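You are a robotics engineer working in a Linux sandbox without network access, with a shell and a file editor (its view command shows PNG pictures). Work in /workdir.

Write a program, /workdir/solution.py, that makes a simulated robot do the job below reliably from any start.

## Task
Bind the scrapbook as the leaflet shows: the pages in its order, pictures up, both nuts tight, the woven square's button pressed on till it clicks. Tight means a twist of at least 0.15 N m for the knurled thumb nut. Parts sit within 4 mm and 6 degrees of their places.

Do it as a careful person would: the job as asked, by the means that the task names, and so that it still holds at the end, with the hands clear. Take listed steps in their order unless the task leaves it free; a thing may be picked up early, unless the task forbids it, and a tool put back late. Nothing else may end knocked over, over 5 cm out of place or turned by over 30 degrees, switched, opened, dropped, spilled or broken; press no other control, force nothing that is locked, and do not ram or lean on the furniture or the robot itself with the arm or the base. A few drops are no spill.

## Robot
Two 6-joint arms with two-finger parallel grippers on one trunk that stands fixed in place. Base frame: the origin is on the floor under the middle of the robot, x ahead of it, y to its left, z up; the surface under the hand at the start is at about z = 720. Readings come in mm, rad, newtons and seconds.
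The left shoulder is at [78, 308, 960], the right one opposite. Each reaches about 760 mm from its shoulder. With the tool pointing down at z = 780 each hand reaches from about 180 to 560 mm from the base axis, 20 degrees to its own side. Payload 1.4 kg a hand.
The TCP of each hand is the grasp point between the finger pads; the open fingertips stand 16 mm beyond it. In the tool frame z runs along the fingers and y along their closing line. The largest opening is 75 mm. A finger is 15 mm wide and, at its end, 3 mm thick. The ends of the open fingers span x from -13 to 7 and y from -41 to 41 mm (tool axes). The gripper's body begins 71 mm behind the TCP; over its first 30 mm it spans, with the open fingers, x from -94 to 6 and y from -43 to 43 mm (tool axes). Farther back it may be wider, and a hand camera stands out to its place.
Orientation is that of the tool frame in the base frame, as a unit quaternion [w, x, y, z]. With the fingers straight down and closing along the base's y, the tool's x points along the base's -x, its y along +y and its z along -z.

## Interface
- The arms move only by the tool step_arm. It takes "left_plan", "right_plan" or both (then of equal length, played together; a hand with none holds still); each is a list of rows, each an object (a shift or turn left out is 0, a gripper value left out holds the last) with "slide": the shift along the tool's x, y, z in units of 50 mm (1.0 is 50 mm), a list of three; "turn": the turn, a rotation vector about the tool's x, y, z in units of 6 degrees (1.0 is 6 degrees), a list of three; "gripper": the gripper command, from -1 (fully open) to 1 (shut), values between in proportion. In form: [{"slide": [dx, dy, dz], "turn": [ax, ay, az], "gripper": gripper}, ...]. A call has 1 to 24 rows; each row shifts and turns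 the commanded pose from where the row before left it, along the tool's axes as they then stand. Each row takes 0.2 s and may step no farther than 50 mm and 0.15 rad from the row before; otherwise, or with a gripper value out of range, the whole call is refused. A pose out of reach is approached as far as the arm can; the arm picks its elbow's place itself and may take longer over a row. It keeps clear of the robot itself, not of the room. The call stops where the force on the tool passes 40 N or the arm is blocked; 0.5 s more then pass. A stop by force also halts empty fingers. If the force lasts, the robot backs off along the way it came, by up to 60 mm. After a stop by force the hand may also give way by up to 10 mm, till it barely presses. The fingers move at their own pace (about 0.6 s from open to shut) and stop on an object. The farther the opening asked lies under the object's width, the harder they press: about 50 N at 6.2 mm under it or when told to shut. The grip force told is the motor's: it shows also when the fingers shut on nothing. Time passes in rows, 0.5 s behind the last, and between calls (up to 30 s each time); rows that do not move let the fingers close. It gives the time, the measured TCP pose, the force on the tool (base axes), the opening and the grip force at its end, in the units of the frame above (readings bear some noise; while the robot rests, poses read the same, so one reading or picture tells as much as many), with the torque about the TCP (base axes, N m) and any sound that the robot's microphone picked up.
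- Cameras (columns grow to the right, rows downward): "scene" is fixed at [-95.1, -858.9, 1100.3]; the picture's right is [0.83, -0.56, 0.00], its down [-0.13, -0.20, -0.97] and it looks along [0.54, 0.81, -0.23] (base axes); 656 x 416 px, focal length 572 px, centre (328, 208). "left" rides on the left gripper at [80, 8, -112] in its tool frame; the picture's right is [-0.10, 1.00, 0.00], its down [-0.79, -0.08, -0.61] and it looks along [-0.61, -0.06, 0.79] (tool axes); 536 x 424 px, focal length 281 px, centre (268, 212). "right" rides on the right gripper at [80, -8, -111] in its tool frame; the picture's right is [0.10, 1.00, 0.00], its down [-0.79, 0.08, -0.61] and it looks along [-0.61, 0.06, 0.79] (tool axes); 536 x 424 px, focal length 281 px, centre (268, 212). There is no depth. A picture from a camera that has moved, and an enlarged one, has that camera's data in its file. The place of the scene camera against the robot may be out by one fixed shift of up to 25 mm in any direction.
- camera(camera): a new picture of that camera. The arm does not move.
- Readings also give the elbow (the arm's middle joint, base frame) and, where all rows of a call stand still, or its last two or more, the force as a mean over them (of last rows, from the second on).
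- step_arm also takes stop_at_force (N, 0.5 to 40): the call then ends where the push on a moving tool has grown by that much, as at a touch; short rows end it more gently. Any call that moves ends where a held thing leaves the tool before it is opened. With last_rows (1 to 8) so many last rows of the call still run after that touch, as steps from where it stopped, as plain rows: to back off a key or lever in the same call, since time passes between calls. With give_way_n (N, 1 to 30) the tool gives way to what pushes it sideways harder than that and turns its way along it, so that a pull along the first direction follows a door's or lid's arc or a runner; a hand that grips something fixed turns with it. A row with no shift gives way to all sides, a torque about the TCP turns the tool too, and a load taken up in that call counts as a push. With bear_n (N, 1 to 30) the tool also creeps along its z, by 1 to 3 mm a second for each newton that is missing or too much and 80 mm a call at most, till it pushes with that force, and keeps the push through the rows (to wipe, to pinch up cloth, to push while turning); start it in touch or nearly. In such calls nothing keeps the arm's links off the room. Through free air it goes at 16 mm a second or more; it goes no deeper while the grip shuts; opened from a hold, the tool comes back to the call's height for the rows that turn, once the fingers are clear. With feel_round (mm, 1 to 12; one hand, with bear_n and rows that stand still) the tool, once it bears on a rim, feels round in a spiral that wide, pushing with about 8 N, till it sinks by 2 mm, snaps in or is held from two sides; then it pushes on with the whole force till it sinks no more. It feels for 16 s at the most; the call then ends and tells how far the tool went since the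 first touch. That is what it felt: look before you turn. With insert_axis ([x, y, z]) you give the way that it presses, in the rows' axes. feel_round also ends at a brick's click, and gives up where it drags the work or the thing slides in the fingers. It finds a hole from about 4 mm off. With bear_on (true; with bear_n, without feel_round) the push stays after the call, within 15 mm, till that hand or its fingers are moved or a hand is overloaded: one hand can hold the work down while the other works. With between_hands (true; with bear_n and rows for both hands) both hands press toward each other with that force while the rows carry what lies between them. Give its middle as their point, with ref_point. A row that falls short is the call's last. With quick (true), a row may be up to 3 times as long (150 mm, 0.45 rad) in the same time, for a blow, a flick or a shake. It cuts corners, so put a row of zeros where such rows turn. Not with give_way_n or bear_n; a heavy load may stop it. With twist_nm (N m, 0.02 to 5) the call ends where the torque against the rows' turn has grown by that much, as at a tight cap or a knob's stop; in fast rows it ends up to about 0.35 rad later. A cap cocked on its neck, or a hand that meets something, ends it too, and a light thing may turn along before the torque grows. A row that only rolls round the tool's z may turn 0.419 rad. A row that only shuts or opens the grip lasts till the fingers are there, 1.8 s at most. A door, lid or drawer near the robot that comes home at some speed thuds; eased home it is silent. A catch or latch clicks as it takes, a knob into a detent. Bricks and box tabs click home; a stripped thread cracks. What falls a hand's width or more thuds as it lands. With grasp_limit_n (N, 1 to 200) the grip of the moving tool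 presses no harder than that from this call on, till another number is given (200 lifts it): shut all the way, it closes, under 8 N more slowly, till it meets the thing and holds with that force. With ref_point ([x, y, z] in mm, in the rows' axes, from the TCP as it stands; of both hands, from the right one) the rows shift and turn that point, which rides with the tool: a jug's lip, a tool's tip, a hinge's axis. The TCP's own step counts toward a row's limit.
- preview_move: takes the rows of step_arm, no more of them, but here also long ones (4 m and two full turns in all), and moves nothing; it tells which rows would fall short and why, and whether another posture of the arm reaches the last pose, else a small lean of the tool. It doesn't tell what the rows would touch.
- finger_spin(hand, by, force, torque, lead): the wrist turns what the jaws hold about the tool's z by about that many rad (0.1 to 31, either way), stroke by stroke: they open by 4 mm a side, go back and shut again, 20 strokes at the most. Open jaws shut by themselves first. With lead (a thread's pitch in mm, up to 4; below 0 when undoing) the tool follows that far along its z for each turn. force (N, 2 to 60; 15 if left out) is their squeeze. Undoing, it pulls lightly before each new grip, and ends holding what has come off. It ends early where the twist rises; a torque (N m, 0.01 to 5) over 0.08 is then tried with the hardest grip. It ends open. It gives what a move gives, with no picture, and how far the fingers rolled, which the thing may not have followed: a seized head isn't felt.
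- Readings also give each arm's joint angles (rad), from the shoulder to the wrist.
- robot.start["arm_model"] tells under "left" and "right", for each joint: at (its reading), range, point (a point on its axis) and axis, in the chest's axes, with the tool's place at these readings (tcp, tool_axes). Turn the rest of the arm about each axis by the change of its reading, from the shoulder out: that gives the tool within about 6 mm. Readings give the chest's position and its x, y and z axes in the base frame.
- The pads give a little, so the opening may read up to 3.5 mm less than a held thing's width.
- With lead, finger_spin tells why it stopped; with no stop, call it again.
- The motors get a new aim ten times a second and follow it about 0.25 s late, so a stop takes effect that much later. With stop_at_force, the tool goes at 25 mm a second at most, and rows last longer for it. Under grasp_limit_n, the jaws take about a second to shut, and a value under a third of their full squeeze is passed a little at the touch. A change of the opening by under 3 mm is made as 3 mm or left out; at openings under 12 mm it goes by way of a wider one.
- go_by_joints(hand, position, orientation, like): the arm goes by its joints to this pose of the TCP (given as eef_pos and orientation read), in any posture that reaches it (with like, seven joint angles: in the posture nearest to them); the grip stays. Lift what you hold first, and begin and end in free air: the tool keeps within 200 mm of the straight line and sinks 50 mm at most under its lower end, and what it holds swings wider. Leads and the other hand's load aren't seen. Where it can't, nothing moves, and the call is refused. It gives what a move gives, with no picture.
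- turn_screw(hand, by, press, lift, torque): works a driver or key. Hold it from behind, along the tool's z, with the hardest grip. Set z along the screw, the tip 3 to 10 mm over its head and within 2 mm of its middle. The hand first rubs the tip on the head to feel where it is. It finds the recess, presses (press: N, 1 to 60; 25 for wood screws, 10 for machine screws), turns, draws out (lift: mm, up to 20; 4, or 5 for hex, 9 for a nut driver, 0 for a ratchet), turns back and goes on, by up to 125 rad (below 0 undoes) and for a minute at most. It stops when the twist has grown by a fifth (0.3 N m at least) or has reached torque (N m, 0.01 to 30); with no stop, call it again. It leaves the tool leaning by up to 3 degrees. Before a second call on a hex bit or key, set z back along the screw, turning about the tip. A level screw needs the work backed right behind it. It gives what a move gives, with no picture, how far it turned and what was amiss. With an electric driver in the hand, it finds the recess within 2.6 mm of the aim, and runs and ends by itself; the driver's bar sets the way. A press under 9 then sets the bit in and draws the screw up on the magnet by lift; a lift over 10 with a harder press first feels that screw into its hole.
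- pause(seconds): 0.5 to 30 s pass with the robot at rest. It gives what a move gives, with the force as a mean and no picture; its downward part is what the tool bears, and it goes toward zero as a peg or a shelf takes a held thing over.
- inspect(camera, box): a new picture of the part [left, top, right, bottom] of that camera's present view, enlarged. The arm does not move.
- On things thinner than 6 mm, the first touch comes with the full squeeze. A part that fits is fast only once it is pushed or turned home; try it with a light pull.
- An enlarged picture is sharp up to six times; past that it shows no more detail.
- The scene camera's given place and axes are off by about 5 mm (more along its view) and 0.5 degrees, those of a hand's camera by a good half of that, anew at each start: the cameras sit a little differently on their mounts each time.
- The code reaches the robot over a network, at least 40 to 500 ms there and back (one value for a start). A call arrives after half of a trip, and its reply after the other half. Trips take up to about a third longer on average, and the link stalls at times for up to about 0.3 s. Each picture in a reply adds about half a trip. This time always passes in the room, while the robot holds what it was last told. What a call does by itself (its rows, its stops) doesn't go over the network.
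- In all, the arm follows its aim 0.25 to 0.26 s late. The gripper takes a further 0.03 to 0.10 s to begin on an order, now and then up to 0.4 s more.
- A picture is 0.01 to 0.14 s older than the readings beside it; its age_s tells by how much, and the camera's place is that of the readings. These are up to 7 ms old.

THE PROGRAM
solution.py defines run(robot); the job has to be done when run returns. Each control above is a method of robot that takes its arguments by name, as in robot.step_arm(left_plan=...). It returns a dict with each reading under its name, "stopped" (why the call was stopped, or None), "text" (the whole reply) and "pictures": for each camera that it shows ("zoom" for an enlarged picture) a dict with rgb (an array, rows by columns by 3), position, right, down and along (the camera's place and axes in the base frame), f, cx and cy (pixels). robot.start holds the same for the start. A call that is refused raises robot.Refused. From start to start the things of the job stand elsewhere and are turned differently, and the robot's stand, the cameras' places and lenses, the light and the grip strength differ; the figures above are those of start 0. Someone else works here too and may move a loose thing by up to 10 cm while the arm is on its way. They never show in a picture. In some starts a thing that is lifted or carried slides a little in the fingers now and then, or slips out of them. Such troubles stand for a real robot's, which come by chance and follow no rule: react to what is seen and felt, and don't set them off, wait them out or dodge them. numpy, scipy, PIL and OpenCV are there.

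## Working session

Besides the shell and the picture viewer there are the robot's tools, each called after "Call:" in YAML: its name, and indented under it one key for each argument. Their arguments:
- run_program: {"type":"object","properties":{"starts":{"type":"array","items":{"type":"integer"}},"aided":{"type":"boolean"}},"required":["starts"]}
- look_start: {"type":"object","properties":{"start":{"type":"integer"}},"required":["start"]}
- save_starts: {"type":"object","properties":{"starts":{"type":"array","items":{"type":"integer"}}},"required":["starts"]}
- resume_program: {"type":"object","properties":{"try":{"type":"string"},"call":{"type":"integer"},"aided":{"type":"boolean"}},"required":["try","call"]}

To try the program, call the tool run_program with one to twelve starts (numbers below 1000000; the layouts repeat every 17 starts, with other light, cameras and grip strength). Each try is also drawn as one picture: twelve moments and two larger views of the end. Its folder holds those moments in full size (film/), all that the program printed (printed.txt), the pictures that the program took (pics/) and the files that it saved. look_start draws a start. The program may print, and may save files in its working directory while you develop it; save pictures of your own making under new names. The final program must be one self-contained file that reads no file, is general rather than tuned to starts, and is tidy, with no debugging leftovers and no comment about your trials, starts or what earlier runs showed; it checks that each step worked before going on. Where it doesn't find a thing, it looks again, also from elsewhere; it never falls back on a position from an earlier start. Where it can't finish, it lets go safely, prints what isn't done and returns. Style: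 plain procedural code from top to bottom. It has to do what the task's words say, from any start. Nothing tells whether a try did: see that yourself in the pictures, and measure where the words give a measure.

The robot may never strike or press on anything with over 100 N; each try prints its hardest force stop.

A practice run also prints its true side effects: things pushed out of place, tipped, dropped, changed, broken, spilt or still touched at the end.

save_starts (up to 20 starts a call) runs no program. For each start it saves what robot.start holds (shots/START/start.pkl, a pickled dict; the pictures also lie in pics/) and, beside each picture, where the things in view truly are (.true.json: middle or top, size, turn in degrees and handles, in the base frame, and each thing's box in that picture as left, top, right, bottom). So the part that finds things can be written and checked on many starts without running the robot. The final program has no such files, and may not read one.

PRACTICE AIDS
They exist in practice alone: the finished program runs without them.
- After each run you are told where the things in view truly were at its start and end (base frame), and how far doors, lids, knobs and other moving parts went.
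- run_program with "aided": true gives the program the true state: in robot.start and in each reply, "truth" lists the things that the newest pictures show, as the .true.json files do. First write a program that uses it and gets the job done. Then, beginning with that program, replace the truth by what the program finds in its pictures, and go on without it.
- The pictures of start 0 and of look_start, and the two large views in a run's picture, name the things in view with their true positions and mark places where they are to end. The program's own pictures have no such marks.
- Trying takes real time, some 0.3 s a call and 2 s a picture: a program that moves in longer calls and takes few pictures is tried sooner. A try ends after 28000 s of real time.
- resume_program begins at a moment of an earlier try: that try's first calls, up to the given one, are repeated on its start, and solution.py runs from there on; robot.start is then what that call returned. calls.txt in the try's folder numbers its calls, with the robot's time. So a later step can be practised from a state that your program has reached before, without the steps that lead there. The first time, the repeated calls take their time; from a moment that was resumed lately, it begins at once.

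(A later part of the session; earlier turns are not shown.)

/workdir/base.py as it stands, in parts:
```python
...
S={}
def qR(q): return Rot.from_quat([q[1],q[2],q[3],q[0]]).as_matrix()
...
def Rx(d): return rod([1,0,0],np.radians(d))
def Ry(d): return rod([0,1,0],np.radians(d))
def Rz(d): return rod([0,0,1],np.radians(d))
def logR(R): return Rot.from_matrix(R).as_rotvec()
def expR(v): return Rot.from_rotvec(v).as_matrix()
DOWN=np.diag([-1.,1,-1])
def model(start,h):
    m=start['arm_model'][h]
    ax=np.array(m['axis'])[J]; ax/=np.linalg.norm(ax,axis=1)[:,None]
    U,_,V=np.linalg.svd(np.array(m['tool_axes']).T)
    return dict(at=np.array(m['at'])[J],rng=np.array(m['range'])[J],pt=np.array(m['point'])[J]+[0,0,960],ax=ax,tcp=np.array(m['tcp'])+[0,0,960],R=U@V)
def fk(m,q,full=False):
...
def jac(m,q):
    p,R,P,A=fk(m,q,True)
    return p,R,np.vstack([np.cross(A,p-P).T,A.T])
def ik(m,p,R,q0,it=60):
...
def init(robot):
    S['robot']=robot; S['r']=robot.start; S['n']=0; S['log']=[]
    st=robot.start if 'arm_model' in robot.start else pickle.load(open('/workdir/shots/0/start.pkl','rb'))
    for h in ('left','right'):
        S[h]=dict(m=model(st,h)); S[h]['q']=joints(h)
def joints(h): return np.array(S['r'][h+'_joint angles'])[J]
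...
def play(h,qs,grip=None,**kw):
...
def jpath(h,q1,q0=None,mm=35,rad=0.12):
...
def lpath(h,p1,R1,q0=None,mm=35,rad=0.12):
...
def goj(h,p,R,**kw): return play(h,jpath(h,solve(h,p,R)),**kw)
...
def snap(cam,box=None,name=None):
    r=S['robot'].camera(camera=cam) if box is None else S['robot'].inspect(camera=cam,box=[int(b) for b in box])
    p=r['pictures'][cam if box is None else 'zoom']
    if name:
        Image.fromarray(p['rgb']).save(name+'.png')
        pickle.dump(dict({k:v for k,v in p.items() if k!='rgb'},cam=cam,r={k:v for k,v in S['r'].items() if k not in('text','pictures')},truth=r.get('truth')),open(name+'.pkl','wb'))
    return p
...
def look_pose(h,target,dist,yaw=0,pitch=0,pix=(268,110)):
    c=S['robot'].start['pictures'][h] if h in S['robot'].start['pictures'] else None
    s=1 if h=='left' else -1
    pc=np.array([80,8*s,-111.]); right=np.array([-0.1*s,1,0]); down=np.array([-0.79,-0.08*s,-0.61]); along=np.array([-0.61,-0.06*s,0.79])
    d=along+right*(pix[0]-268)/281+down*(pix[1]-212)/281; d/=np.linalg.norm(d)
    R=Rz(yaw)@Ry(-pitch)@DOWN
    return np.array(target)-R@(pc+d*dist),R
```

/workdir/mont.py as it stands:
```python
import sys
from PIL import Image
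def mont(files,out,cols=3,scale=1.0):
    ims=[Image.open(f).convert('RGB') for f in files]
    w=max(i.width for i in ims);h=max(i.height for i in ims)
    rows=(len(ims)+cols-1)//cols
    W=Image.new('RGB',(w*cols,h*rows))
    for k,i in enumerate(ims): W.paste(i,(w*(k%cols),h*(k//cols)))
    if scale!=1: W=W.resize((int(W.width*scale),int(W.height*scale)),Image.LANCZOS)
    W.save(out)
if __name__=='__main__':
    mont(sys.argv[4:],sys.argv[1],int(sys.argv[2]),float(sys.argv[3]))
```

View /workdir/pics/a.png

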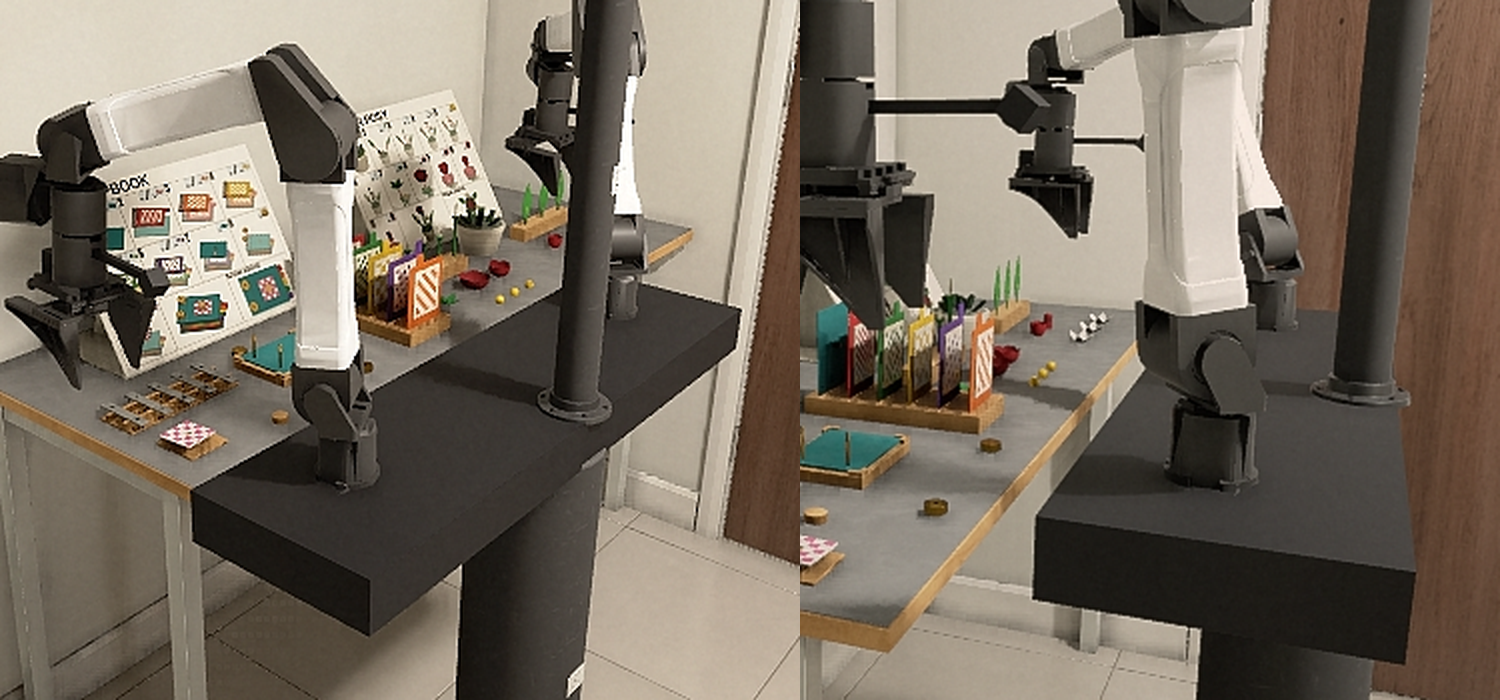

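```bash
cd /workdir; cat > search1.py <<'EOF'
from base import *
import itertools,sys
st=pickle.load(open('shots/0/start.pkl','rb'))
M={h:model(st,h) for h in('left','right')}
def aik(h,p,R):
    """analytic-ish: returns list of solutions"""
    m=M[h]; by=m['pt'][0][1]
    w=p+R@np.array([-44,0,-166.3])
    al=np.arctan2(w[1]-by,w[0]-60); rad=np.hypot(w[1]-by,w[0]-60)
    T=Rz(-np.degrees(al))@R; z=T[:,2]
    g=np.arcsin(np.clip(z[1],-1,1)); be=np.arctan2(-z[2],z[0])   # link pitch down
    r5=rad-74*np.cos(be)-20; z5=w[2]+74*np.sin(be)-960
    D=np.hypot(r5,z5); L1,L2=264,np.hypot(245,60)
    c=(L1*L1+D*D-L2*L2)/(2*L1*D)
    if abs(c)>1: return None
    up=np.arctan2(z5,r5)+np.arccos(c); q2=np.pi/2-up
    fa=np.arctan2(z5-L1*np.sin(up),r5-L1*np.cos(up))-np.arctan2(60,245)
    q4=np.pi/2-fa-q2; q5=be+fa
    best=None
    q=np.array([al*m['ax'][0][2],q2,q4,q5,np.pi/2+g*(1 if h=='left' else 1),0])
    R0=fk(m,q)[1]
    if R0[:,2]@R[:,2]<0.999: q[4]=np.pi-q[4]; R0=fk(m,q)[1]
    ang=np.arctan2(R[:,0]@R0[:,1],R[:,0]@R0[:,0])
    q[5]=ang*(1 if h=='right' else -1)
    return q
def spheres(h,q,w=6):
    p,R,P,A=fk(M[h],q,True)
    L=[]
    for z in (14,0,-20,-40,-62):
        t=3+(16-z)*0.25
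        for x in np.linspace(5,-3-(16-z)*1.05,1+(16-z)//15+1):
            for s in(-1,1): L.append([x,s*(w/2+t/2),z,t/2,0])
    for x in(-86,-60,-30,-2):
        for y in (-35,0,35):
            for z in(-79,-93): L.append([x,y,z,9,1])
    for z in(-115,-140,-166): L.append([-44,0,z,31,1])
    L.append([90,-8,-124,22,1]);L.append([40,-4,-128,10,1])
    L=np.array(L,float); L[:,:3]=L[:,:3]@R.T+p
    w6=p+R@np.array([-44,0,-166.3])
    E=[[*(w6+A[4]*55),33,2],[*(w6+A[4]*30),33,2],[*P[3],38,2],[*(P[3]+A[4]*40),30,2]]
    for t in np.linspace(0.15,1,6): E.append([*(P[3]+(P[2]-P[3])*t),38,2])
    return np.vstack([L,E])
def dbox(Sp,lo,hi):
    d=np.maximum(np.maximum(np.array(lo)-Sp[:,:3],Sp[:,:3]-np.array(hi)),0)
    return (np.linalg.norm(d,axis=1)-Sp[:,3]).min()
def dleaf(Sp,bx,by):
    n=np.array([-0.9,0,0.44]); d=(Sp[:,:3]-[bx+151,0,720])@n
    d=np.maximum(d,0); e=np.maximum(abs(Sp[:,1]-by)-210,0); f=np.maximum(Sp[:,2]-985,0)
    return (np.sqrt(d*d+e*e+f*f)-Sp[:,3]).min()
PX=[71,-97,-13,29,-55,110]
def margin(h,q): 
    r=M[h]['rng']; return min((q-r[:,0]).min(),(r[:,1]-q).min())
def grasp(phi,s,gu,gv):
    # page frame: u (spine->tab), v, n ; origin at hole line
    z=np.array([-np.sin(np.radians(phi)),np.cos(np.radians(phi)),0]); y=np.array([0,0,s*1.]); x=np.cross(y,z)
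    return np.array([gu,gv,0.]),np.stack([x,y,z],1)
RACK=np.array([[0,0,1],[0,1,0],[-1,0,0.]]).T
FLAT=np.array([[0,-1,0],[1,0,0],[0,0,1.]]).T
def evalp(bx,by,k,phi,s,gu,gv,th,ro=0):
    g,G=grasp(phi,s,gu,gv)
    out={}
    for lift in(0,30):
        q=aik('right',np.array([bx+PX[k],by-225,734+lift])+RACK@g,RACK@G)
        if q is None: return None
        out['mj_pick']=min(out.get('mj_pick',9),margin('right',q))
        if lift==0:
            out['q0']=q
            Sp=spheres('right',q,20); B=Sp[Sp[:,4]>0]
            out['c_pick']=min(dbox(B,[bx-100,by-270,720],[bx+112,by-180,869]),dleaf(Sp,bx,by),dbox(Sp,[bx+20,by-520,720],[bx+70,by-355,858]),dbox(Sp,[-60,-400,800],[180,400,860]))
    F=Rx(-th)@Ry(ro)@FLAT
    for zz in(790,768):
        q=aik('right',np.array([bx,by+58,zz])+F@g,F@G)
        if q is None: return None
        out['mj_put']=min(out.get('mj_put',9),margin('right',q))
    out['q1']=q
    Sp=spheres('right',q,10)
    c=[Sp[:,2].__sub__(Sp[:,3]).min()-720,dbox(Sp,[-60,-400,800],[180,400,860]),dbox(Sp,[bx-118,by-280,720],[bx+125,by-170,745]),dbox(Sp,[bx-48,by-80,720],[bx+48,by+66,740+5*k])+10]
    for j in range(k+1,6): c.append(dbox(Sp,[bx+PX[j]-4,by-271,720],[bx+PX[j]+2,by-179,869]))
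    out['c_put']=min(c); out['c']=np.array(c)
    return out
if __name__=='__main__':
  for bx,by in [(395,-133),(345,-83),(445,-83),(395,67),(445,17),(495,-83),(495,17)]:
   for k in (0,1,5):
    res=[]
    for phi in range(0,121,15):
      for s in(-1,1):
        for gu,gv in [(110,-33),(85,-33),(110,0),(110,33),(60,-33)]:
          for th in (0,10,18,25):
            o=evalp(bx,by,k,phi,s,gu,gv,th)
            if o: res.append((min(o['mj_pick']*200,o['mj_put']*200,o['c_pick'],o['c_put']),phi,s,gu,gv,th,o))
    res.sort(key=lambda r:-r[0])
    print(bx,by,k,' | '.join('%.0f phi%d s%d g%d,%d th%d'%r[:6] for r in [next(r for r in res if r[5]==t) for t in (0,10,18,25)]))
EOF
python3 -c "
from search1 import *
for h in M:
  for q in ([0.3,0.5,1.2,0.4,1.0,0.7],[-0.3,0.9,1.9,-0.6,2.4,-1.7]):
    print(aik(h,*fk(M[h],np.array(q))))
"; time python3 search1.py
```

```text
[0.3 0.5 1.2 0.4 1.  0.7]
[-0.3  0.9  1.9 -0.6  2.4 -1.7]
[0.3 0.5 1.2 0.4 1.  0.7]
[-0.3  0.9  1.9 -0.6  2.4 -1.7]
395 -133 0 -40 phi75 s1 g110,33 th0 | -9 phi105 s1 g60,-33 th10 | -9 phi105 s1 g60,-33 th18 | -5 phi90 s1 g60,-33 th25
395 -133 1 -40 phi75 s1 g110,33 th0 | -9 phi105 s1 g60,-33 th10 | -9 phi105 s1 g60,-33 th18 | -5 phi90 s1 g60,-33 th25
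395 -133 5 -40 phi75 s1 g110,33 th0 | 19 phi90 s1 g110,33 th10 | 34 phi90 s1 g110,33 th18 | 45 phi90 s1 g110,33 th25
345 -83 0 -82 phi75 s1 g110,33 th0 | -9 phi105 s1 g60,-33 th10 | -9 phi105 s1 g60,-33 th18 | -6 phi120 s1 g85,-33 th25
345 -83 1 -82 phi75 s1 g110,33 th0 | -9 phi105 s1 g60,-33 th10 | -9 phi105 s1 g60,-33 th18 | -6 phi120 s1 g85,-33 th25
345 -83 5 -82 phi75 s1 g110,33 th0 | 19 phi90 s1 g110,33 th10 | 34 phi90 s1 g110,33 th18 | 45 phi90 s1 g110,33 th25
445 -83 0 -40 phi75 s1 g110,33 th0 | -9 phi105 s1 g60,-33 th10 | -9 phi105 s1 g60,-33 th18 | 1 phi45 s-1 g110,33 th25
445 -83 1 -40 phi75 s1 g110,33 th0 | -9 phi105 s1 g60,-33 th10 | -2 phi60 s1 g60,-33 th18 | 2 phi60 s-1 g60,-33 th25
445 -83 5 -40 phi75 s1 g110,33 th0 | 19 phi90 s1 g110,33 th10 | 31 phi90 s1 g110,-33 th18 | 31 phi90 s1 g110,-33 th25
395 67 0 -40 phi105 s1 g110,33 th0 | -13 phi120 s1 g60,-33 th10 | -6 phi45 s-1 g110,33 th18 | 1 phi45 s-1 g110,33 th25
395 67 1 -40 phi105 s1 g110,33 th0 | -13 phi120 s1 g60,-33 th10 | 1 phi75 s-1 g60,-33 th18 | 9 phi45 s1 g60,-33 th25
395 67 5 -40 phi105 s1 g110,0 th0 | -0 phi105 s1 g110,0 th10 | 33 phi90 s1 g110,0 th18 | 45 phi90 s1 g110,0 th25
445 17 0 -40 phi90 s1 g110,33 th0 | -22 phi75 s-1 g60,-33 th10 | -6 phi45 s-1 g110,33 th18 | 1 phi45 s-1 g110,33 th25
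445 17 1 -40 phi90 s1 g110,33 th0 | -13 phi90 s-1 g110,-33 th10 | 1 phi75 s-1 g60,-33 th18 | 25 phi45 s1 g85,-33 th25
445 17 5 -40 phi105 s1 g60,-33 th0 | 2 phi105 s1 g85,-33 th10 | 30 phi75 s1 g110,-33 th18 | 35 phi60 s1 g110,-33 th25
495 -83 0 -40 phi75 s1 g110,33 th0 | -11 phi75 s-1 g60,-33 th10 | -9 phi105 s1 g60,-33 th18 | -6 phi90 s1 g60,-33 th25
495 -83 1 -40 phi75 s1 g110,33 th0 | -6 phi75 s-1 g60,-33 th10 | 2 phi60 s-1 g60,-33 th18 | 1 phi45 s-1 g110,33 th25Traceback (most recent call last):
  File "/workdir/search1.py", line 92, in <module>
    print(bx,by,k,' | '.join('%.0f phi%d s%d g%d,%d th%d'%r[:6] for r in [next(r for r in res if r[5]==t) for t in (0,10,18,25)]))
                                                                          ~~~~^^^^^^^^^^^^^^^^^^^^^^^^^^^
StopIteration

real	0m6.740s
user	0m6.902s
sys	0m0.044s
```

```bash
cd /workdir
cat > x2.py <<'EOF'
def run(robot):
    init(robot)
    rng=np.random.default_rng(1)
    T=np.array([485,132,737.]); h='left'
    goj(h,[330,200,950],DOWN)
    k=0
    while k<24:
        yaw=rng.uniform(-110,70); pitch=rng.uniform(-5,25); d=rng.uniform(190,280)
        p,R=look_pose(h,T,d,yaw=yaw,pix=(268+rng.uniform(-40,40),rng.uniform(95,135)))
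        Rt=expR(np.radians([rng.uniform(-15,15),-pitch,0])); p=T+Rt@(p-T); R=Rt@R
        q,e=ik(S[h]['m'],p,R,[0.4,0.8,1.2,1.1,1.57,0])
        w=p+R@[-94,0,-100]; 
        if e>0.1 or p[2]<800 or max(w[0],p[0])-(596+(min(w[2],p[2]+60)-720)*0.45)>-60 or q[2]<0.6 or abs(q[5])>1.9: continue
        play(h,jpath(h,q)); S['r']=robot.pause(seconds=0.5); snap(h,name='A%02d'%k); k+=1
    p,R=look_pose(h,T,190,pix=(268,120)); goj(h,p,R)
    q0=S[h]['q'].copy(); k=0
    for j in range(6):
        for d in (40,60,45,30,10,-20,-40,-25,-10,0):
            q=q0.copy(); q[j]+=d/1000
            play(h,[q,q,q]); snap(h,[100,0,436,266],name='B%02d'%k); k+=1
    pickle.dump(S['log'],open('log.pkl','wb'))
EOF
cat base.py x2.py > solution.py
```

```text
(no output)
```

Call:
run_program:
  starts: [4]

```text
start 4: the program ran to its end; ended at 244 s after 195 calls; force stops 0; side effects: none; picture: runs/005_start4/film.png
truly, at the start (base frame, mm): red scrapbook page middle [516.0, -308.0, 797.0], turned 180.0 degrees; spine spacer middle [485.0, 220.0, 735.0], turned -91.0 degrees; orange scrapbook page middle [348.0, -308.0, 797.0], turned 180.0 degrees; spine spacer middle [485.0, 176.0, 735.0], turned -90.0 degrees; yellow scrapbook page middle [432.0, -308.0, 797.0], turned 180.0 degrees; spine spacer middle [485.0, 132.0, 735.0], turned -89.0 degrees; green scrapbook page middle [474.0, -308.0, 797.0], turned -180.0 degrees; spine spacer middle [485.0, 88.0, 735.0], turned -91.0 degrees; purple scrapbook page middle [390.0, -308.0, 797.0], turned -180.0 degrees; spine spacer middle [485.0, 44.0, 735.0], turned -90.0 degrees; scrapbook front cover middle [555.0, -308.0, 792.0], turned 180.0 degrees; woven square middle [374.0, 195.0, 737.0], turned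 -78.0 degrees; wooden button middle [352.0, 118.0, 725.0], turned -148.0 degrees; knurled thumb nut middle [291.0, 234.0, 726.0], turned 166.0 degrees; knurled thumb nut middle [351.0, -10.0, 726.0], turned -17.0 degrees; yellow bead middle [330.0, -563.0, 727.0], turned 0.0 degrees
truly, at the end (base frame, mm): red scrapbook page middle [516.0, -308.0, 797.0], turned 180.0 degrees; spine spacer middle [485.0, 220.0, 735.0], turned -91.0 degrees; orange scrapbook page middle [348.0, -308.0, 797.0], turned 180.0 degrees; spine spacer middle [485.0, 176.0, 735.0], turned -90.0 degrees; yellow scrapbook page middle [432.0, -308.0, 797.0], turned 180.0 degrees; spine spacer middle [485.0, 132.0, 735.0], turned -89.0 degrees; green scrapbook page middle [474.0, -308.0, 797.0], turned -180.0 degrees; spine spacer middle [485.0, 88.0, 735.0], turned -91.0 degrees; purple scrapbook page middle [390.0, -308.0, 797.0], turned -180.0 degrees; spine spacer middle [485.0, 44.0, 735.0], turned -90.0 degrees; scrapbook front cover middle [555.0, -308.0, 792.0], turned 180.0 degrees; woven square middle [374.0, 195.0, 737.0], turned -78.0 degrees; wooden button middle [352.0, 118.0, 725.0], turned -148.0 degrees; knurled thumb nut middle [291.0, 234.0, 726.0], turned 166.0 degrees; knurled thumb nut middle [351.0, -10.0, 726.0], turned -17.0 degrees; yellow bead middle [330.0, -563.0, 727.0], turned 0.0 degrees
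```

```bash
cd /workdir; d=runs/005_start4; python3 mont.py pics/a.png 4 0.7 $d/A0[0-9].png $d/B0[01].png
```

```text
(no output)
```

View /workdir/pics/a.png

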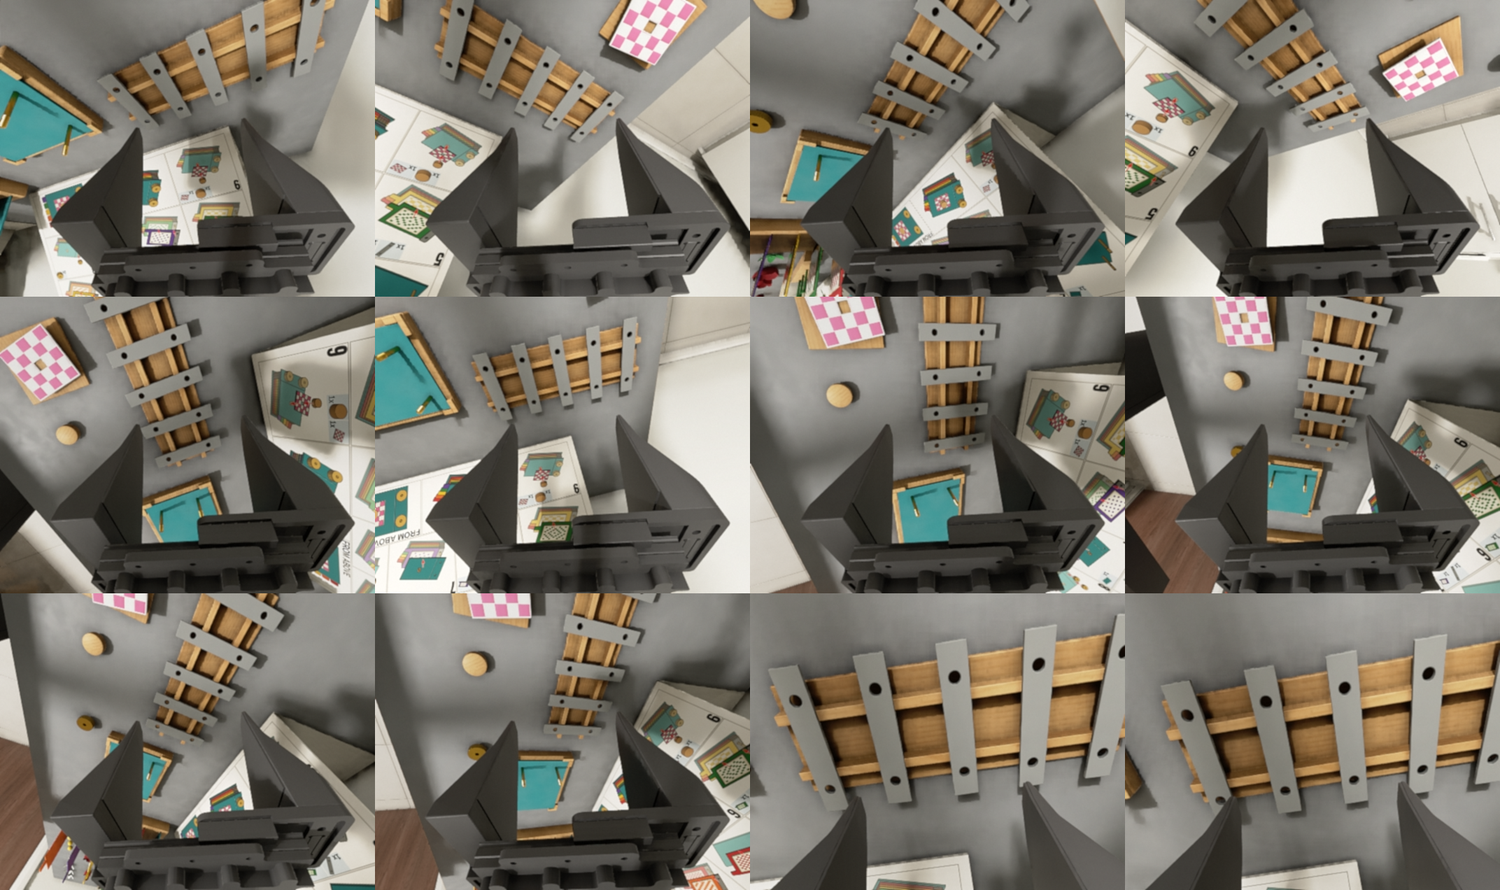

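```bash
cd /workdir; cat > an1.py <<'EOF'
from base import *
from scipy.optimize import least_squares
import glob,sys
d=sys.argv[1] if len(sys.argv)>1 else 'runs/005_start4/'
st=pickle.load(open('shots/4/start.pkl','rb')); m=model(st,'left')
HP=np.array([[485+s*28*np.cos(a),y+s*28*np.sin(a),736.5] for y,a in zip((44,88,132,176,220),np.radians([0,-1,1,0,-1])) for s in(-1,1)])
def blobs(im,f):
    g=cv2.cvtColor(im,cv2.COLOR_RGB2GRAY).astype(np.float32)
    k=int(f/281*17)|1
    cl=cv2.morphologyEx(g,cv2.MORPH_CLOSE,cv2.getStructuringElement(cv2.MORPH_ELLIPSE,(k,k)))
    r=(cl-g)/(cl+10)
    n,lab,stt,cen=cv2.connectedComponentsWithStats((r>0.35).astype(np.uint8))
    out=[]
    for i in range(1,n):
        a=stt[i,4]*(281/f)**2
        if 12<a<160 and stt[i,4]>0.55*stt[i,2]*stt[i,3]:
            out.append(cen[i]+0.5)
    return np.array(out)
def CR(c): 
    U,_,V=np.linalg.svd(np.array([c['right'],c['down'],c['along']]).T); return U@V
def proj(R,p,c,P):
    X=(P-p)@R; return X[:,:2]/X[:,2:]*c['f']+[c['cx'],c['cy']]
obs=[]
for fn in sorted(glob.glob(d+'[AB]*.pkl')):
    c=pickle.load(open(fn,'rb')); im=np.array(Image.open(fn[:-3]+'png').convert('RGB'))
    b=blobs(im,c['f']); R=CR(c); p=np.array(c['position']); pr=proj(R,p,c,HP)
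    best=None; ctr=pr.mean(0); s=c['f']/281
    for ang in np.radians(np.arange(-8,9,2)):
        Q=np.array([[np.cos(ang),-np.sin(ang)],[np.sin(ang),np.cos(ang)]]); p2=(pr-ctr)@Q.T+ctr
        for i in range(10):
            for j in range(len(b)):
                sh=b[j]-p2[i]
                if np.linalg.norm(sh)>30*s: continue
                D=np.linalg.norm(p2[:,None]+sh-b[None],axis=2); sc=np.minimum(D.min(1),8*s).sum()
                if best is None or sc<best[0]: best=(sc,D.argmin(1),D.min(1)<8*s)
    ok=best[2]; uv=b[best[1]][ok]
    if ok.sum()<6: print(fn,'few'); continue
    obs.append(dict(n=fn[-7:-4],c=c,idx=np.where(ok)[0],uv=uv,R=R,p=p,q=np.array(c['r']['left_joint angles'])[J],tp=np.array(c['r']['left_eef_pos']),tR=qR(c['r']['left_orientation'])))
pickle.dump(obs,open('obs1.pkl','wb'))
for o in obs:
    def f(x): return (proj(expR(x[:3])@o['R'],expR(x[:3])@(o['p']-o['tp'])+o['tp']+x[3:],o['c'],HP[o['idx']])-o['uv']).ravel()
    r=least_squares(f,np.zeros(6),loss='soft_l1',f_scale=0.5,x_scale=[.01]*3+[1]*3)
    if o['n'][0]=='A': print(o['n'],len(o['idx']),'q',o['q'],'rot',np.degrees(r.x[:3]),'dp',r.x[3:],'rms %.2f'%np.sqrt(np.mean(r.fun**2)))
EOF
python3 an1.py
```

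```text
A00 9 q [0.5  0.61 1.69 0.45 1.72 0.16] rot [1.67 0.45 0.19] dp [ 1.27  0.46 -3.32] rms 0.32
A01 10 q [0.3  0.62 1.52 0.87 1.63 0.96] rot [ 1.65  0.63 -0.41] dp [ 2.31 -1.16 -2.87] rms 0.09
A02 9 q [ 0.49  0.62  1.58  0.62  1.67 -0.4 ] rot [2.08 0.61 0.26] dp [ 0.32  0.05 -2.4 ] rms 0.23
A03 6 q [0.47 0.56 1.66 0.79 1.91 1.54] rot [ 1.57  0.39 -0.48] dp [ 2.73  0.65 -3.27] rms 0.13
A04 9 q [ 0.61  0.89  1.15  1.04  1.84 -1.18] rot [ 1.83  0.3  -0.08] dp [ 0.35  2.18 -2.04] rms 0.09
A05 10 q [0.45 1.01 0.71 1.42 1.72 0.38] rot [ 1.6   0.16 -0.62] dp [ 1.47 -2.38 -2.05] rms 0.09
A06 8 q [ 0.7   0.62  1.63  0.74  1.9  -0.78] rot [ 2.06  0.31 -0.1 ] dp [ 0.8   1.67 -2.54] rms 0.10
A07 9 q [ 0.43  0.81  1.08  1.27  1.55 -0.88] rot [ 1.75  0.21 -0.34] dp [-0.47 -1.08 -1.25] rms 0.09
A08 7 q [ 0.37  0.94  0.92  1.31  1.44 -0.7 ] rot [ 1.83  0.43 -0.56] dp [-0.17 -2.36 -1.59] rms 0.08
A09 6 q [ 0.58  0.53  1.65  0.76  1.69 -0.68] rot [ 1.71  0.28 -0.1 ] dp [-0.01  1.72 -3.29] rms 0.08
A10 9 q [0.43 0.66 1.44 1.   1.82 1.3 ] rot [ 1.71  0.19 -0.4 ] dp [ 2.45 -0.61 -2.47] rms 0.20
A11 10 q [0.26 0.36 2.04 0.36 1.53 0.95] rot [ 1.45  0.33 -0.05] dp [ 2.39 -0.87 -5.21] rms 0.65
A12 10 q [0.2  0.85 1.03 1.28 1.47 0.89] rot [ 1.54  0.8  -0.49] dp [ 3.3  -1.97 -2.91] rms 0.09
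A13 10 q [0.24 0.96 0.97 1.2  1.52 0.5 ] rot [ 1.52  0.79 -0.14] dp [ 2.24 -0.37 -2.64] rms 0.07
A14 6 q [ 0.53  0.58  1.72  0.62  1.66 -1.05] rot [ 2.08  0.6  -0.04] dp [-0.42  1.7  -2.81] rms 0.10
A15 9 q [0.23 0.44 1.79 0.64 1.48 1.04] rot [ 1.74  0.94 -0.13] dp [ 2.53 -1.51 -3.85] rms 0.14
A16 8 q [0.31 0.73 1.39 1.02 1.71 1.52] rot [ 1.35  0.58 -0.23] dp [ 3.46  2.41 -2.88] rms 0.09
A17 10 q [0.3  1.02 0.86 1.26 1.55 0.57] rot [ 1.52  0.31 -0.51] dp [ 1.65 -2.04 -2.86] rms 0.08
A18 9 q [0.37 0.46 1.76 0.59 1.62 0.29] rot [1.62 0.9  0.11] dp [ 1.81 -0.36 -3.31] rms 0.10
A19 8 q [ 0.51  0.97  0.97  1.19  1.62 -1.06] rot [ 1.78  0.33 -0.11] dp [-0.27  1.75 -1.72] rms 0.07
A20 7 q [0.52 0.59 1.53 0.85 1.91 1.62] rot [2.59 1.34 0.51] dp [ 5.64  0.47 -2.96] rms 2.09
A21 10 q [0.24 0.79 1.39 0.74 1.43 0.5 ] rot [ 1.77  0.58 -0.14] dp [ 0.96 -2.72 -2.96] rms 0.15
A22 10 q [0.38 0.58 1.71 0.5  1.51 0.07] rot [1.76 0.97 0.2 ] dp [ 1.58 -0.25 -3.85] rms 0.17
A23 9 q [0.34 0.81 1.22 1.02 1.72 1.43] rot [ 1.32  0.69 -0.59] dp [ 1.87 -0.66 -2.43] rms 0.35
```

```bash
cd /workdir; cat > an2.py <<'EOF'
from base import *
from scipy.optimize import least_squares
st=pickle.load(open('shots/4/start.pkl','rb')); m=model(st,'left')
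HP=np.array([[485+s*28*np.cos(a),y+s*28*np.sin(a),736.5] for y,a in zip((44,88,132,176,220),np.radians([0,-1,1,0,-1])) for s in(-1,1)])
obs=[o for o in pickle.load(open('obs1.pkl','rb')) if o['n'] not in('A20',)]
def proj(R,p,c,P):
    X=(P-p)@R; return X[:,:2]/X[:,2:]*c['f']+[c['cx'],c['cy']]
for o in obs:
    o['mR']=o['tR'].T@o['R']; o['mp']=o['tR'].T@(o['p']-o['tp'])
mp=np.mean([o['mp'] for o in obs],0); mR=Rot.from_matrix([o['mR'] for o in obs]).mean().as_matrix()
print('mount',mp,np.std([o['mp'] for o in obs],0), np.degrees(np.std([logR(mR.T@o['mR']) for o in obs],0)))
for o in obs:
    o['q0']=o['q']
    o['q']=ik(m,o['p']-o['R']@mR.T@mp,o['R']@mR.T,o['q'])[0]
    p,R,P,A=fk(m,o['q'],True)
    com=[(P[1]+P[2])/2,(P[2]+P[3])/2,p+R@[-44,0,-150]]; ms=[1.2,1.0,1.3]
    o['g']=np.array([sum(np.cross((c-P[j])/1000,[0,0,-9.8*w])@A[j] for k,(c,w) in enumerate(zip(com,ms)) if k>=min(j-1,2)) for j in range(6)])
def res(x,sel,extra=None):
    out=[]
    P=HP+x[18:48].reshape(10,3)
    for o in sel:
        p,R=fk(m,o['q']+x[:6]+x[12:18]*o['g'])
        out.append(((proj(R@expR(x[6:9])@mR,p+R@(mp+x[9:12]),o['c'],P[o['idx']])-o['uv'])*281/o['c']['f']).ravel())
    return np.concatenate(out+[x[:6]/0.05*.2,x[6:9]/0.006*.2,x[9:12]/2*.2,x[12:18]/0.01*.2,x[18:48]/0.5*.2])
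A=[o for o in obs if o['n'][0]=='A']; B=[o for o in obs if o['n'][0]=='B']
r=least_squares(res,np.zeros(48),args=(A+B[::5],),loss='soft_l1',f_scale=0.5,x_scale='jac')
x=r.x
print('off deg',np.degrees(x[:6]),'cam',np.degrees(x[6:9]),x[9:12],'compl mrad/Nm',x[12:18]*1000,'rms',np.sqrt(np.mean(r.fun**2)))
P=HP+x[18:48].reshape(10,3)
log=pickle.load(open('runs/005_start4/log.pkl','rb'))
Bl=log[-60:]
for o in A+B:
    p,R=fk(m,o['q']+x[:6]+x[12:18]*o['g']); cR=R@expR(x[6:9])@mR; cp=p+R@(mp+x[9:12]); T=P.mean(0)
    def f(y): return (proj(expR(y[:3])@cR,expR(y[:3])@(cp-T)+T+y[3:],o['c'],P[o['idx']])-o['uv']).ravel()
    y=least_squares(f,np.zeros(6),loss='soft_l1',f_scale=0.5,x_scale=[.01]*3+[1]*3).x
    ex=''
    if o['n'][0]=='B':
        k=int(o['n'][1:]); ex=('j%d'%(k//10),((o['q']-B[0]['q'])*1000).round(0),((Bl[k][1][-1]-o['q'])*1000).round(0))
    print(o['n'],np.degrees(y[:3]),y[3:],*ex)
EOF
python3 an2.py | awk 'NR<14 || NR>25'
```

```text
mount [  80.17    8.33 -111.52] [0.28 0.29 0.16] [0.05 0.05 0.05]
off deg [-0.05 -0.69  1.18 -0.29  0.71 -0.28] cam [ 0.28 -0.17  0.07] [ 2.26 -0.87  3.18] compl mrad/Nm [-0.   -0.46 -0.73  8.76 31.96  0.1 ] rms 0.9346257606575805
A00 [ 0.06 -0.25  0.34] [ 0.26 -0.16  0.51]
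A01 [-0.03  0.08 -0.07] [-0.08 -0.28  0.31]
A02 [ 0.3  -0.45  0.42] [-0.17  0.3   1.35]
A03 [-0.29 -0.21 -0.03] [-0.1  -0.53 -0.48]
A04 [ 0.44 -0.64  0.13] [-0.17  0.15  0.8 ]
A05 [ 0.27 -0.32 -0.19] [-0.52 -0.91  1.6 ]
A06 [ 0.31 -0.78  0.09] [-0.29  0.09  0.92]
A07 [ 0.05 -0.99  0.  ] [-0.34 -0.38  1.43]
A08 [ 0.02 -0.63 -0.24] [-0.38 -1.09  0.59]
A09 [-0.22 -0.76  0.03] [-0.42  0.84  0.58]
A10 [ 0.11 -0.26  0.06] [-0.14 -0.63  0.93]
B00 [0.59 0.38 0.29] [0.32 1.25 0.19] j0 [0. 0. 0. 0. 0. 0.] [ 1.  9.  0. -1. -6. -8.]
B01 [ 0.27 -0.13  0.14] [ 1.04  0.78 -0.55] j0 [20. -2. 18. -6. -1. -2.] [  1.  11. -17.   6.  -5.  -6.]
B02 [ 0.23 -0.17 -0.12] [-0.01 -1.76 -0.1 ] j0 [14.  2. -4.  6. -2. -6.] [-8.  7.  4. -7. -4. -2.]
B03 [ 0.58  0.28 -0.02] [-0.4  -1.08  0.19] j0 [-3.  2. -2.  2. -4. -5.] [-6.  7.  2. -2. -2. -3.]
B04 [ 0.27  0.07 -0.17] [-0.54 -1.23 -0.3 ] j0 [-24.   2.   4.  -1.  -4.  -7.] [-5.  7. -4.  0. -2. -0.]
B05 [ 0.04  0.2  -0.18] [-0.2  -1.29 -0.09] j0 [-54.   4.  -4.   7.  -4.  -7.] [-5.  5.  5. -8. -2. -1.]
B06 [ 0.11  0.13 -0.2 ] [-0.43 -1.54 -0.9 ] j0 [-74.   4.  -3.   2.  -5.  -8.] [-4.  5.  3. -3. -1. -0.]
B07 [0.08 0.12 0.08] [ 0.2   0.93 -0.93] j0 [-67.   5.   7.  -3.  -4.  -7.] [ 4.  4. -7.  3. -2. -1.]
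B08 [-0.14  0.22 -0.01] [ 0.32  0.52 -0.34] j0 [-49.   5.   4.   1.  -4.  -7.] [ 0.  4. -4. -2. -2. -1.]
B09 [0.13 0.04 0.11] [ 0.9   0.72 -0.36] j0 [-40.   3.   3.   4.  -5.  -6.] [ 2.  6. -2. -5. -1. -2.]
B10 [0.1  0.24 0.02] [ 0.94  0.54 -0.31] j1 [-40.  30.  -4.   5.  -6.  -9.] [ 2. 19.  4. -6. -0.  1.]
B11 [0.17 0.02 0.05] [ 1.72 -0.2  -0.79] j1 [-41.  56.  -1.   6.  -5.  -8.] [ 2. 14.  1. -6. -1.  0.]
B12 [ 0.17 -0.04  0.03] [ 1.15  0.03 -1.14] j1 [-41.  56.  -1.  -0.  -6.  -8.] [ 2. -2.  1. -1.  0.  0.]
B13 [ 0.06  0.08 -0.07] [ 1.34  0.17 -1.44] j1 [-40.  53.  -6.   9.  -6.  -8.] [  1. -14.   6. -10.  -1.   0.]
B14 [ 0.04  0.16 -0.05] [ 1.05  0.3  -1.83] j1 [-40.  52. -11.  12.  -6.  -8.] [  1. -33.  11. -12.  -0.  -0.]
B15 [0.27 0.17 0.09] [ 0.18  0.85 -1.13] j1 [-40.  10. -11.   6.  -6.  -7.] [  1. -21.  11.  -6.  -0.  -0.]
B16 [0.22 0.16 0.08] [ 0.11  0.78 -1.21] j1 [-40.  -2.  -6.   9.  -6.  -8.] [  1. -29.   6. -10.  -0.   0.]
B17 [0.19 0.11 0.1 ] [ 0.26  0.85 -1.  ] j1 [-39.  -7.  10.  -5.  -5.  -8.] [  1.  -9. -10.   5.  -1.  -0.]
B18 [0.16 0.14 0.1 ] [ 0.44  0.65 -0.13] j1 [-39.  -7.   9.  -1.  -5.  -8.] [ 1.  6. -8.  0. -1. -0.]
B19 [0.16 0.17 0.09] [ 0.44  0.73 -0.42] j1 [-39.   3.  -8.   8.  -6.  -8.] [ 0.  6.  8. -8. -1. -0.]
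B20 [ 0.16 -0.    0.1 ] [ 1.19  0.56 -0.97] j2 [-39.   5.  39.   1.  -5.  -7.] [-0.  5.  1. -2. -1. -1.]
B21 [ 0.11 -0.22  0.06] [ 1.43  0.07 -1.02] j2 [-39.   6.  50.   6.  -6.  -8.] [ 1.  3. 10. -7. -1.  0.]
B22 [0.24 0.07 0.07] [ 0.96  0.27 -1.01] j2 [-39.   6.  48.  -1.  -6.  -8.] [ 0.  3. -3. -0. -0.  0.]
B23 [ 0.21 -0.02  0.09] [ 0.68  0.63 -0.62] j2 [-38.   7.  20.   9.  -6.  -8.] [ -0.   3.  11. -10.  -0.  -0.]
B24 [ 0.15 -0.07  0.11] [ 0.96  0.48 -0.5 ] j2 [-38.   4.  16.   6.  -5.  -8.] [-1.  5. -6. -6. -1. -0.]
B25 [0.25 0.04 0.08] [ 0.24  0.39 -0.35] j2 [-39.   4. -10.   1.  -6.  -8.] [  0.   5. -10.  -2.   0.  -0.]
B26 [0.16 0.12 0.12] [-0.04  0.76 -0.34] j2 [-38.   3. -32.   2.  -5.  -7.] [-1.  6. -8. -3. -1. -0.]
B27 [0.17 0.12 0.12] [-0.38  0.79 -0.11] j2 [-38.   6. -35.   7.  -6.  -8.] [-0.  4. 10. -8. -0. -0.]
B28 [0.16 0.02 0.12] [ 0.68  0.33 -0.82] j2 [-37.   4.   4.  -1.  -5.  -7.] [ -1.   6. -14.   1.  -1.  -0.]
B29 [0.17 0.01 0.11] [ 0.14  0.53 -0.68] j2 [-37.   6.   7.  -4.  -5.  -8.] [-1.  3. -6.  3. -1. -0.]
B30 [0.23 0.03 0.02] [ 0.08 -0.31 -0.68] j3 [-39.   6.   3.  38.  -6.  -9.] [ 1.  3. -3.  1. -0.  1.]
B31 [ 0.19 -0.07  0.03] [ 1.09  0.15 -0.91] j3 [-38.   6.   6.  53.  -6.  -8.] [-1.  3. -5.  6. -0. -0.]
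B32 [0.15 0.04 0.02] [ 0.66  0.   -0.65] j3 [-38.   5.   8.  45.  -6.  -8.] [-1.  4. -7. -1. -1.  0.]
B33 [ 0.18 -0.06  0.07] [ 0.63 -0.01 -0.49] j3 [-38.   5.   4.  38.  -6.  -8.] [-1.  4. -4. -8. -1.  0.]
B34 [0.18 0.08 0.04] [ 0.06  0.3  -0.72] j3 [-38.   6.   3.  12.  -6.  -8.] [-1.  3. -3. -2. -0. -0.]
B35 [0.24 0.11 0.04] [-0.13 -0.13 -0.43] j3 [-39.   7.   6. -17.  -6.  -8.] [ 0.  2. -6. -4.  0.  0.]
B36 [0.17 0.08 0.06] [-0.17 -0.21 -0.58] j3 [-38.   7.   5. -33.  -6.  -8.] [-0.  2. -4. -8. -1.  0.]
B37 [0.15 0.1  0.07] [ 0.56 -0.17 -0.57] j3 [-38.   6.  18. -32.  -6.  -8.] [ -1.   4. -18.   7.  -1.  -0.]
B38 [0.19 0.03 0.06] [ 0.57  0.1  -0.56] j3 [-38.   6.   7. -10.  -6.  -7.] [-1.  3. -7. -1.  0. -0.]
B39 [0.16 0.07 0.02] [ 0.5  -0.07 -0.8 ] j3 [-38.   7.  14.  -5.  -6.  -7.] [ -1.   2. -14.   4.  -0.  -1.]
B40 [-0.1   0.24 -0.04] [ 0.31 -0.12 -0.61] j4 [-37.   7.   8.  -1.  27.  -7.] [-2.  3. -8.  1.  6. -1.]
B41 [ 0.05  0.09 -0.01] [ 0.09 -0.65 -0.66] j4 [-38.   7.   7.  -2.  45.  -7.] [-1.  2. -7.  1.  9. -1.]
B42 [ 0.14  0.21 -0.02] [-0.16 -0.35 -0.69] j4 [-39.   7.   5.  -2.  42.  -8.] [-0.  2. -5.  1. -3. -0.]
B43 [ 0.19 -0.01  0.03] [ 0.71 -0.05 -0.55] j4 [-38.   7.   7.  -1.  33.  -8.] [-1.  3. -7. -0. -9.  0.]
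B44 [0.1  0.21 0.02] [ 0.31  0.46 -0.45] j4 [-37.   6.   4.   0.  13.  -8.] [-2.  4. -4. -1. -9.  0.]
B45 [ 0.24  0.01 -0.03] [-0.07  0.06 -0.48] j4 [-38.   7.   2.   0. -20.  -8.] [-0.  2. -2. -1. -7. -0.]
B46 [0.32 0.11 0.02] [ 0.31  0.59 -0.5 ] j4 [-37.   5.   5.  -1. -38.  -7.] [-1.  4. -5. -0. -8. -1.]
B47 [0.06 0.18 0.01] [-0.18  0.04 -0.88] j4 [-37.   7.   4.  -3. -34.  -7.] [-1.  2. -4.  2.  2. -0.]
B48 [ 0.11  0.13 -0.01] [-0.06 -0.95 -0.51] j4 [-39.   6.   4.   2. -28.  -8.] [ 0.  3. -4. -3. 11.  0.]
B49 [ 0.06  0.13 -0.03] [-0.18 -0.85 -0.6 ] j4 [-39.   6.   7.  -2. -15.  -8.] [ 0.  3. -6.  1.  9. -0.]
B50 [ 0.14 -0.03 -0.01] [ 0.25 -0.74 -0.89] j5 [-38.   7.  18.  -8. -15.  25.] [ -1.   2. -18.   7.   9.   7.]
B51 [ 0.09  0.05 -0.03] [ 0.38 -0.81 -0.35] j5 [-39.   7.  -3.   5. -15.  42.] [-0.  2.  4. -5.  9. 10.]
B52 [ 0.15 -0.02  0.  ] [ 0.32 -0.89 -0.26] j5 [-39.   6.   2.   3. -10.  42.] [ 0.  3. -2. -4.  4. -5.]
B53 [0.2  0.12 0.03] [ 0.2  -0.61 -0.42] j5 [-39.   5.   1.   3. -11.  30.] [-0.  4. -0. -4.  5. -8.]
B54 [ 0.17  0.05 -0.01] [-0.05 -0.59 -0.64] j5 [-39.   6.  -1.   4. -11.   9.] [ 0.  3.  2. -5.  5. -7.]
B55 [ 0.19  0.09 -0.02] [-0.28 -0.56 -0.51] j5 [-39.   6.   3.   1. -11. -17.] [  0.   3.  -2.  -2.   5. -11.]
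B56 [0.19 0.21 0.05] [ 0.06 -0.28 -0.73] j5 [-38.   4.   5.  -2.  -9. -39.] [-1.  5. -5.  1.  3. -8.]
B57 [0.2  0.09 0.03] [-0.14 -0.22 -0.59] j5 [-38.   7.   1.   0.  -9. -35.] [-1.  2. -0. -1.  3.  2.]
B58 [ 0.22  0.15 -0.06] [ 0.05 -0.43 -0.79] j5 [-38.   6.  10.  -2.  -9. -23.] [-0.  3. -9.  1.  3.  5.]
B59 [0.17 0.18 0.02] [-0.05 -0.1  -0.91] j5 [-37.   6.  12.  -5.  -7.  -9.] [ -2.   3. -12.   4.   1.   2.]
```

```bash
cd /workdir; cat > an3.py <<'EOF'
from base import *
st=pickle.load(open('shots/4/start.pkl','rb')); m=model(st,'left')
log=pickle.load(open('runs/005_start4/log.pkl','rb'))
obs={o['n']:o for o in pickle.load(open('obs1.pkl','rb'))}
E=[];T=[]
for k,(h,qs,r) in enumerate(log[-60:]):
    q=np.array(r['left_joint angles'])[J]; p,R,Jm=jac(m,q); Jm[:3]/=1000
    tau=Jm.T@np.r_[r['left_mean force'],r['left_torque']]
    E.append(qs[-1]-q);T.append(tau)
    o=obs['B%02d'%k]
    if k>=44: print(k,((qs[-1]-q)*1000).round(0),tau,'cam shift since',o['tR'].T@(o['p']-o['tp'])-[80.17,8.33,-111.52])
E=np.array(E);T=np.array(T)
for j in range(6): print(j,np.polyfit(E[:,j],T[:,j],1),np.corrcoef(E[:,j],T[:,j])[0,1])
EOF
python3 an3.py
```

```text
44 [-2.  3. -2. -1. -9. -0.] [ 0.02  0.05 -0.02 -0.06  0.06 -0.06] cam shift since [ 0.08  0.02 -0.13]
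45 [-0.  3. -2. -1. -6. -0.] [-0.18 -0.38 -0.47 -0.37  0.06  0.01] cam shift since [0.1  0.23 0.19]
46 [-2.  3. -2. -1. -8. -0.] [-0.14 -0.46 -0.78 -0.72  0.03  0.06] cam shift since [ 0.07 -0.24 -0.08]
47 [-2.  3. -6.  2.  3. -0.] [-0.11 -0.04 -0.2  -0.24  0.02  0.02] cam shift since [ 0.03 -0.14 -0.19]
48 [-0.  3. -4. -3. 11. -0.] [ 0.11  0.21  0.13  0.03 -0.04  0.01] cam shift since [-0.15 -0.07  0.03]
49 [-0.  3. -6.  0.  9. -0.] [-0.06  0.05 -0.03 -0.08 -0.03 -0.02] cam shift since [-0.    0.08  0.13]
50 [ -0.   3. -20.   7.   9.   7.] [-0.14  0.48  0.54  0.38  0.08 -0.05] cam shift since [-0.19  0.04 -0.03]
51 [-0.  3.  1. -5.  9. 10.] [ 0.25  0.67  1.07  0.96 -0.09 -0.07] cam shift since [-0.3   0.27  0.02]
52 [-0.  3.  0. -5.  4. -4.] [ 0.14  0.44  0.76  0.69 -0.02 -0.07] cam shift since [-0.06  0.13  0.21]
53 [-0.  3.  1. -5.  5. -7.] [ 0.06  0.28  0.35  0.28 -0.05  0.01] cam shift since [-0.01 -0.25  0.04]
54 [-0.  3.  1. -5.  5. -7.] [ 0.08  0.17  0.26  0.22 -0.04  0.02] cam shift since [ 0.02 -0.36 -0.07]
55 [ -0.   3.  -2.  -3.   5. -11.] [ 0.14 -0.62 -0.9  -0.78 -0.11  0.09] cam shift since [-0.08 -0.04 -0.07]
56 [-2.  3. -2. -1.  2. -8.] [ 0.12 -0.44 -0.72 -0.66 -0.05  0.06] cam shift since [ 0.26 -0.21 -0.42]
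57 [-0.  3. -2. -1.  4.  3.] [-0.19 -0.32 -0.56 -0.54  0.06  0.05] cam shift since [-0.1  -0.02 -0.32]
58 [-0.  3. -9.  0.  4.  6.] [-0.03 -0.11 -0.32 -0.33 -0.01  0.01] cam shift since [ 0.25  0.07 -0.02]
59 [ -2.   3. -13.   4.   2.   2.] [-0.16 -0.66 -1.   -0.88  0.05  0.03] cam shift since [ 0.03 -0.15  0.1 ]
0 [-15.45  -0.03] -0.259206909687121
1 [-6.06  0.13] -0.1208031836255755
2 [-2.    0.13] -0.023677874190316944
3 [-42.81   0.01] -0.35632291256615173
4 [-3.44  0.01] -0.32222998100000205
5 [-3.67 -0.01] -0.2591664540036316
```

```bash
cd /workdir; cat > x3.py <<'EOF'
def run(robot):
    init(robot); h='left'
    goj(h,[330,200,950],DOWN)
    goj(h,[445,0,830],DOWN); q0=S[h]['q'].copy(); m=S[h]['m']
    def sh(t): 
        r=S['r']; print(t,((S[h]['q']-joints(h))*1000).round(0),'err',fk(m,S[h]['q'])[0]-r[h+'_eef_pos'],r[h+'_contact_force'])
    sh('arr')
    for i in range(3): play(h,[q0]); sh('z1')
    for i in range(3): play(h,[q0]*5); sh('z5')
    for n in (1,8):
      for i in range(4):
        q=q0.copy(); q[5]+=0.04*((i+1)%2); a=S[h]['q']
        play(h,[a+(q-a)*(k+1)/n for k in range(n)]+[q]*2); sh('roll n%d'%n)
    for j in (1,2,3):
      for i in range(4):
        q=q0.copy(); q[j]-=0.05*((i+1)%2); a=S[h]['q']; n=12
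        play(h,[a+(q-a)*(k+1)/n for k in range(n)]); sh('j%d'%j)
    p0,R0=fk(m,q0)
    for n in (1,4,12):
      for i in range(4):
        play(h,lpath(h,p0+[0,0,15*((i+1)%2)],R0,mm=15.1/n)); sh('z n%d'%n)
    rng=np.random.default_rng(0)
    for i in range(6):
        q=q0+rng.uniform(-.03,.03,6); A=np.array([8,35,25,15,15,15])/1000
        play(h,[q+A*(1-k/16)*[1,0,-1,0][k%4] for k in range(16)]+[q]); sh('dith')
EOF
cat base.py x3.py > solution.py
```

```text
(no output)
```

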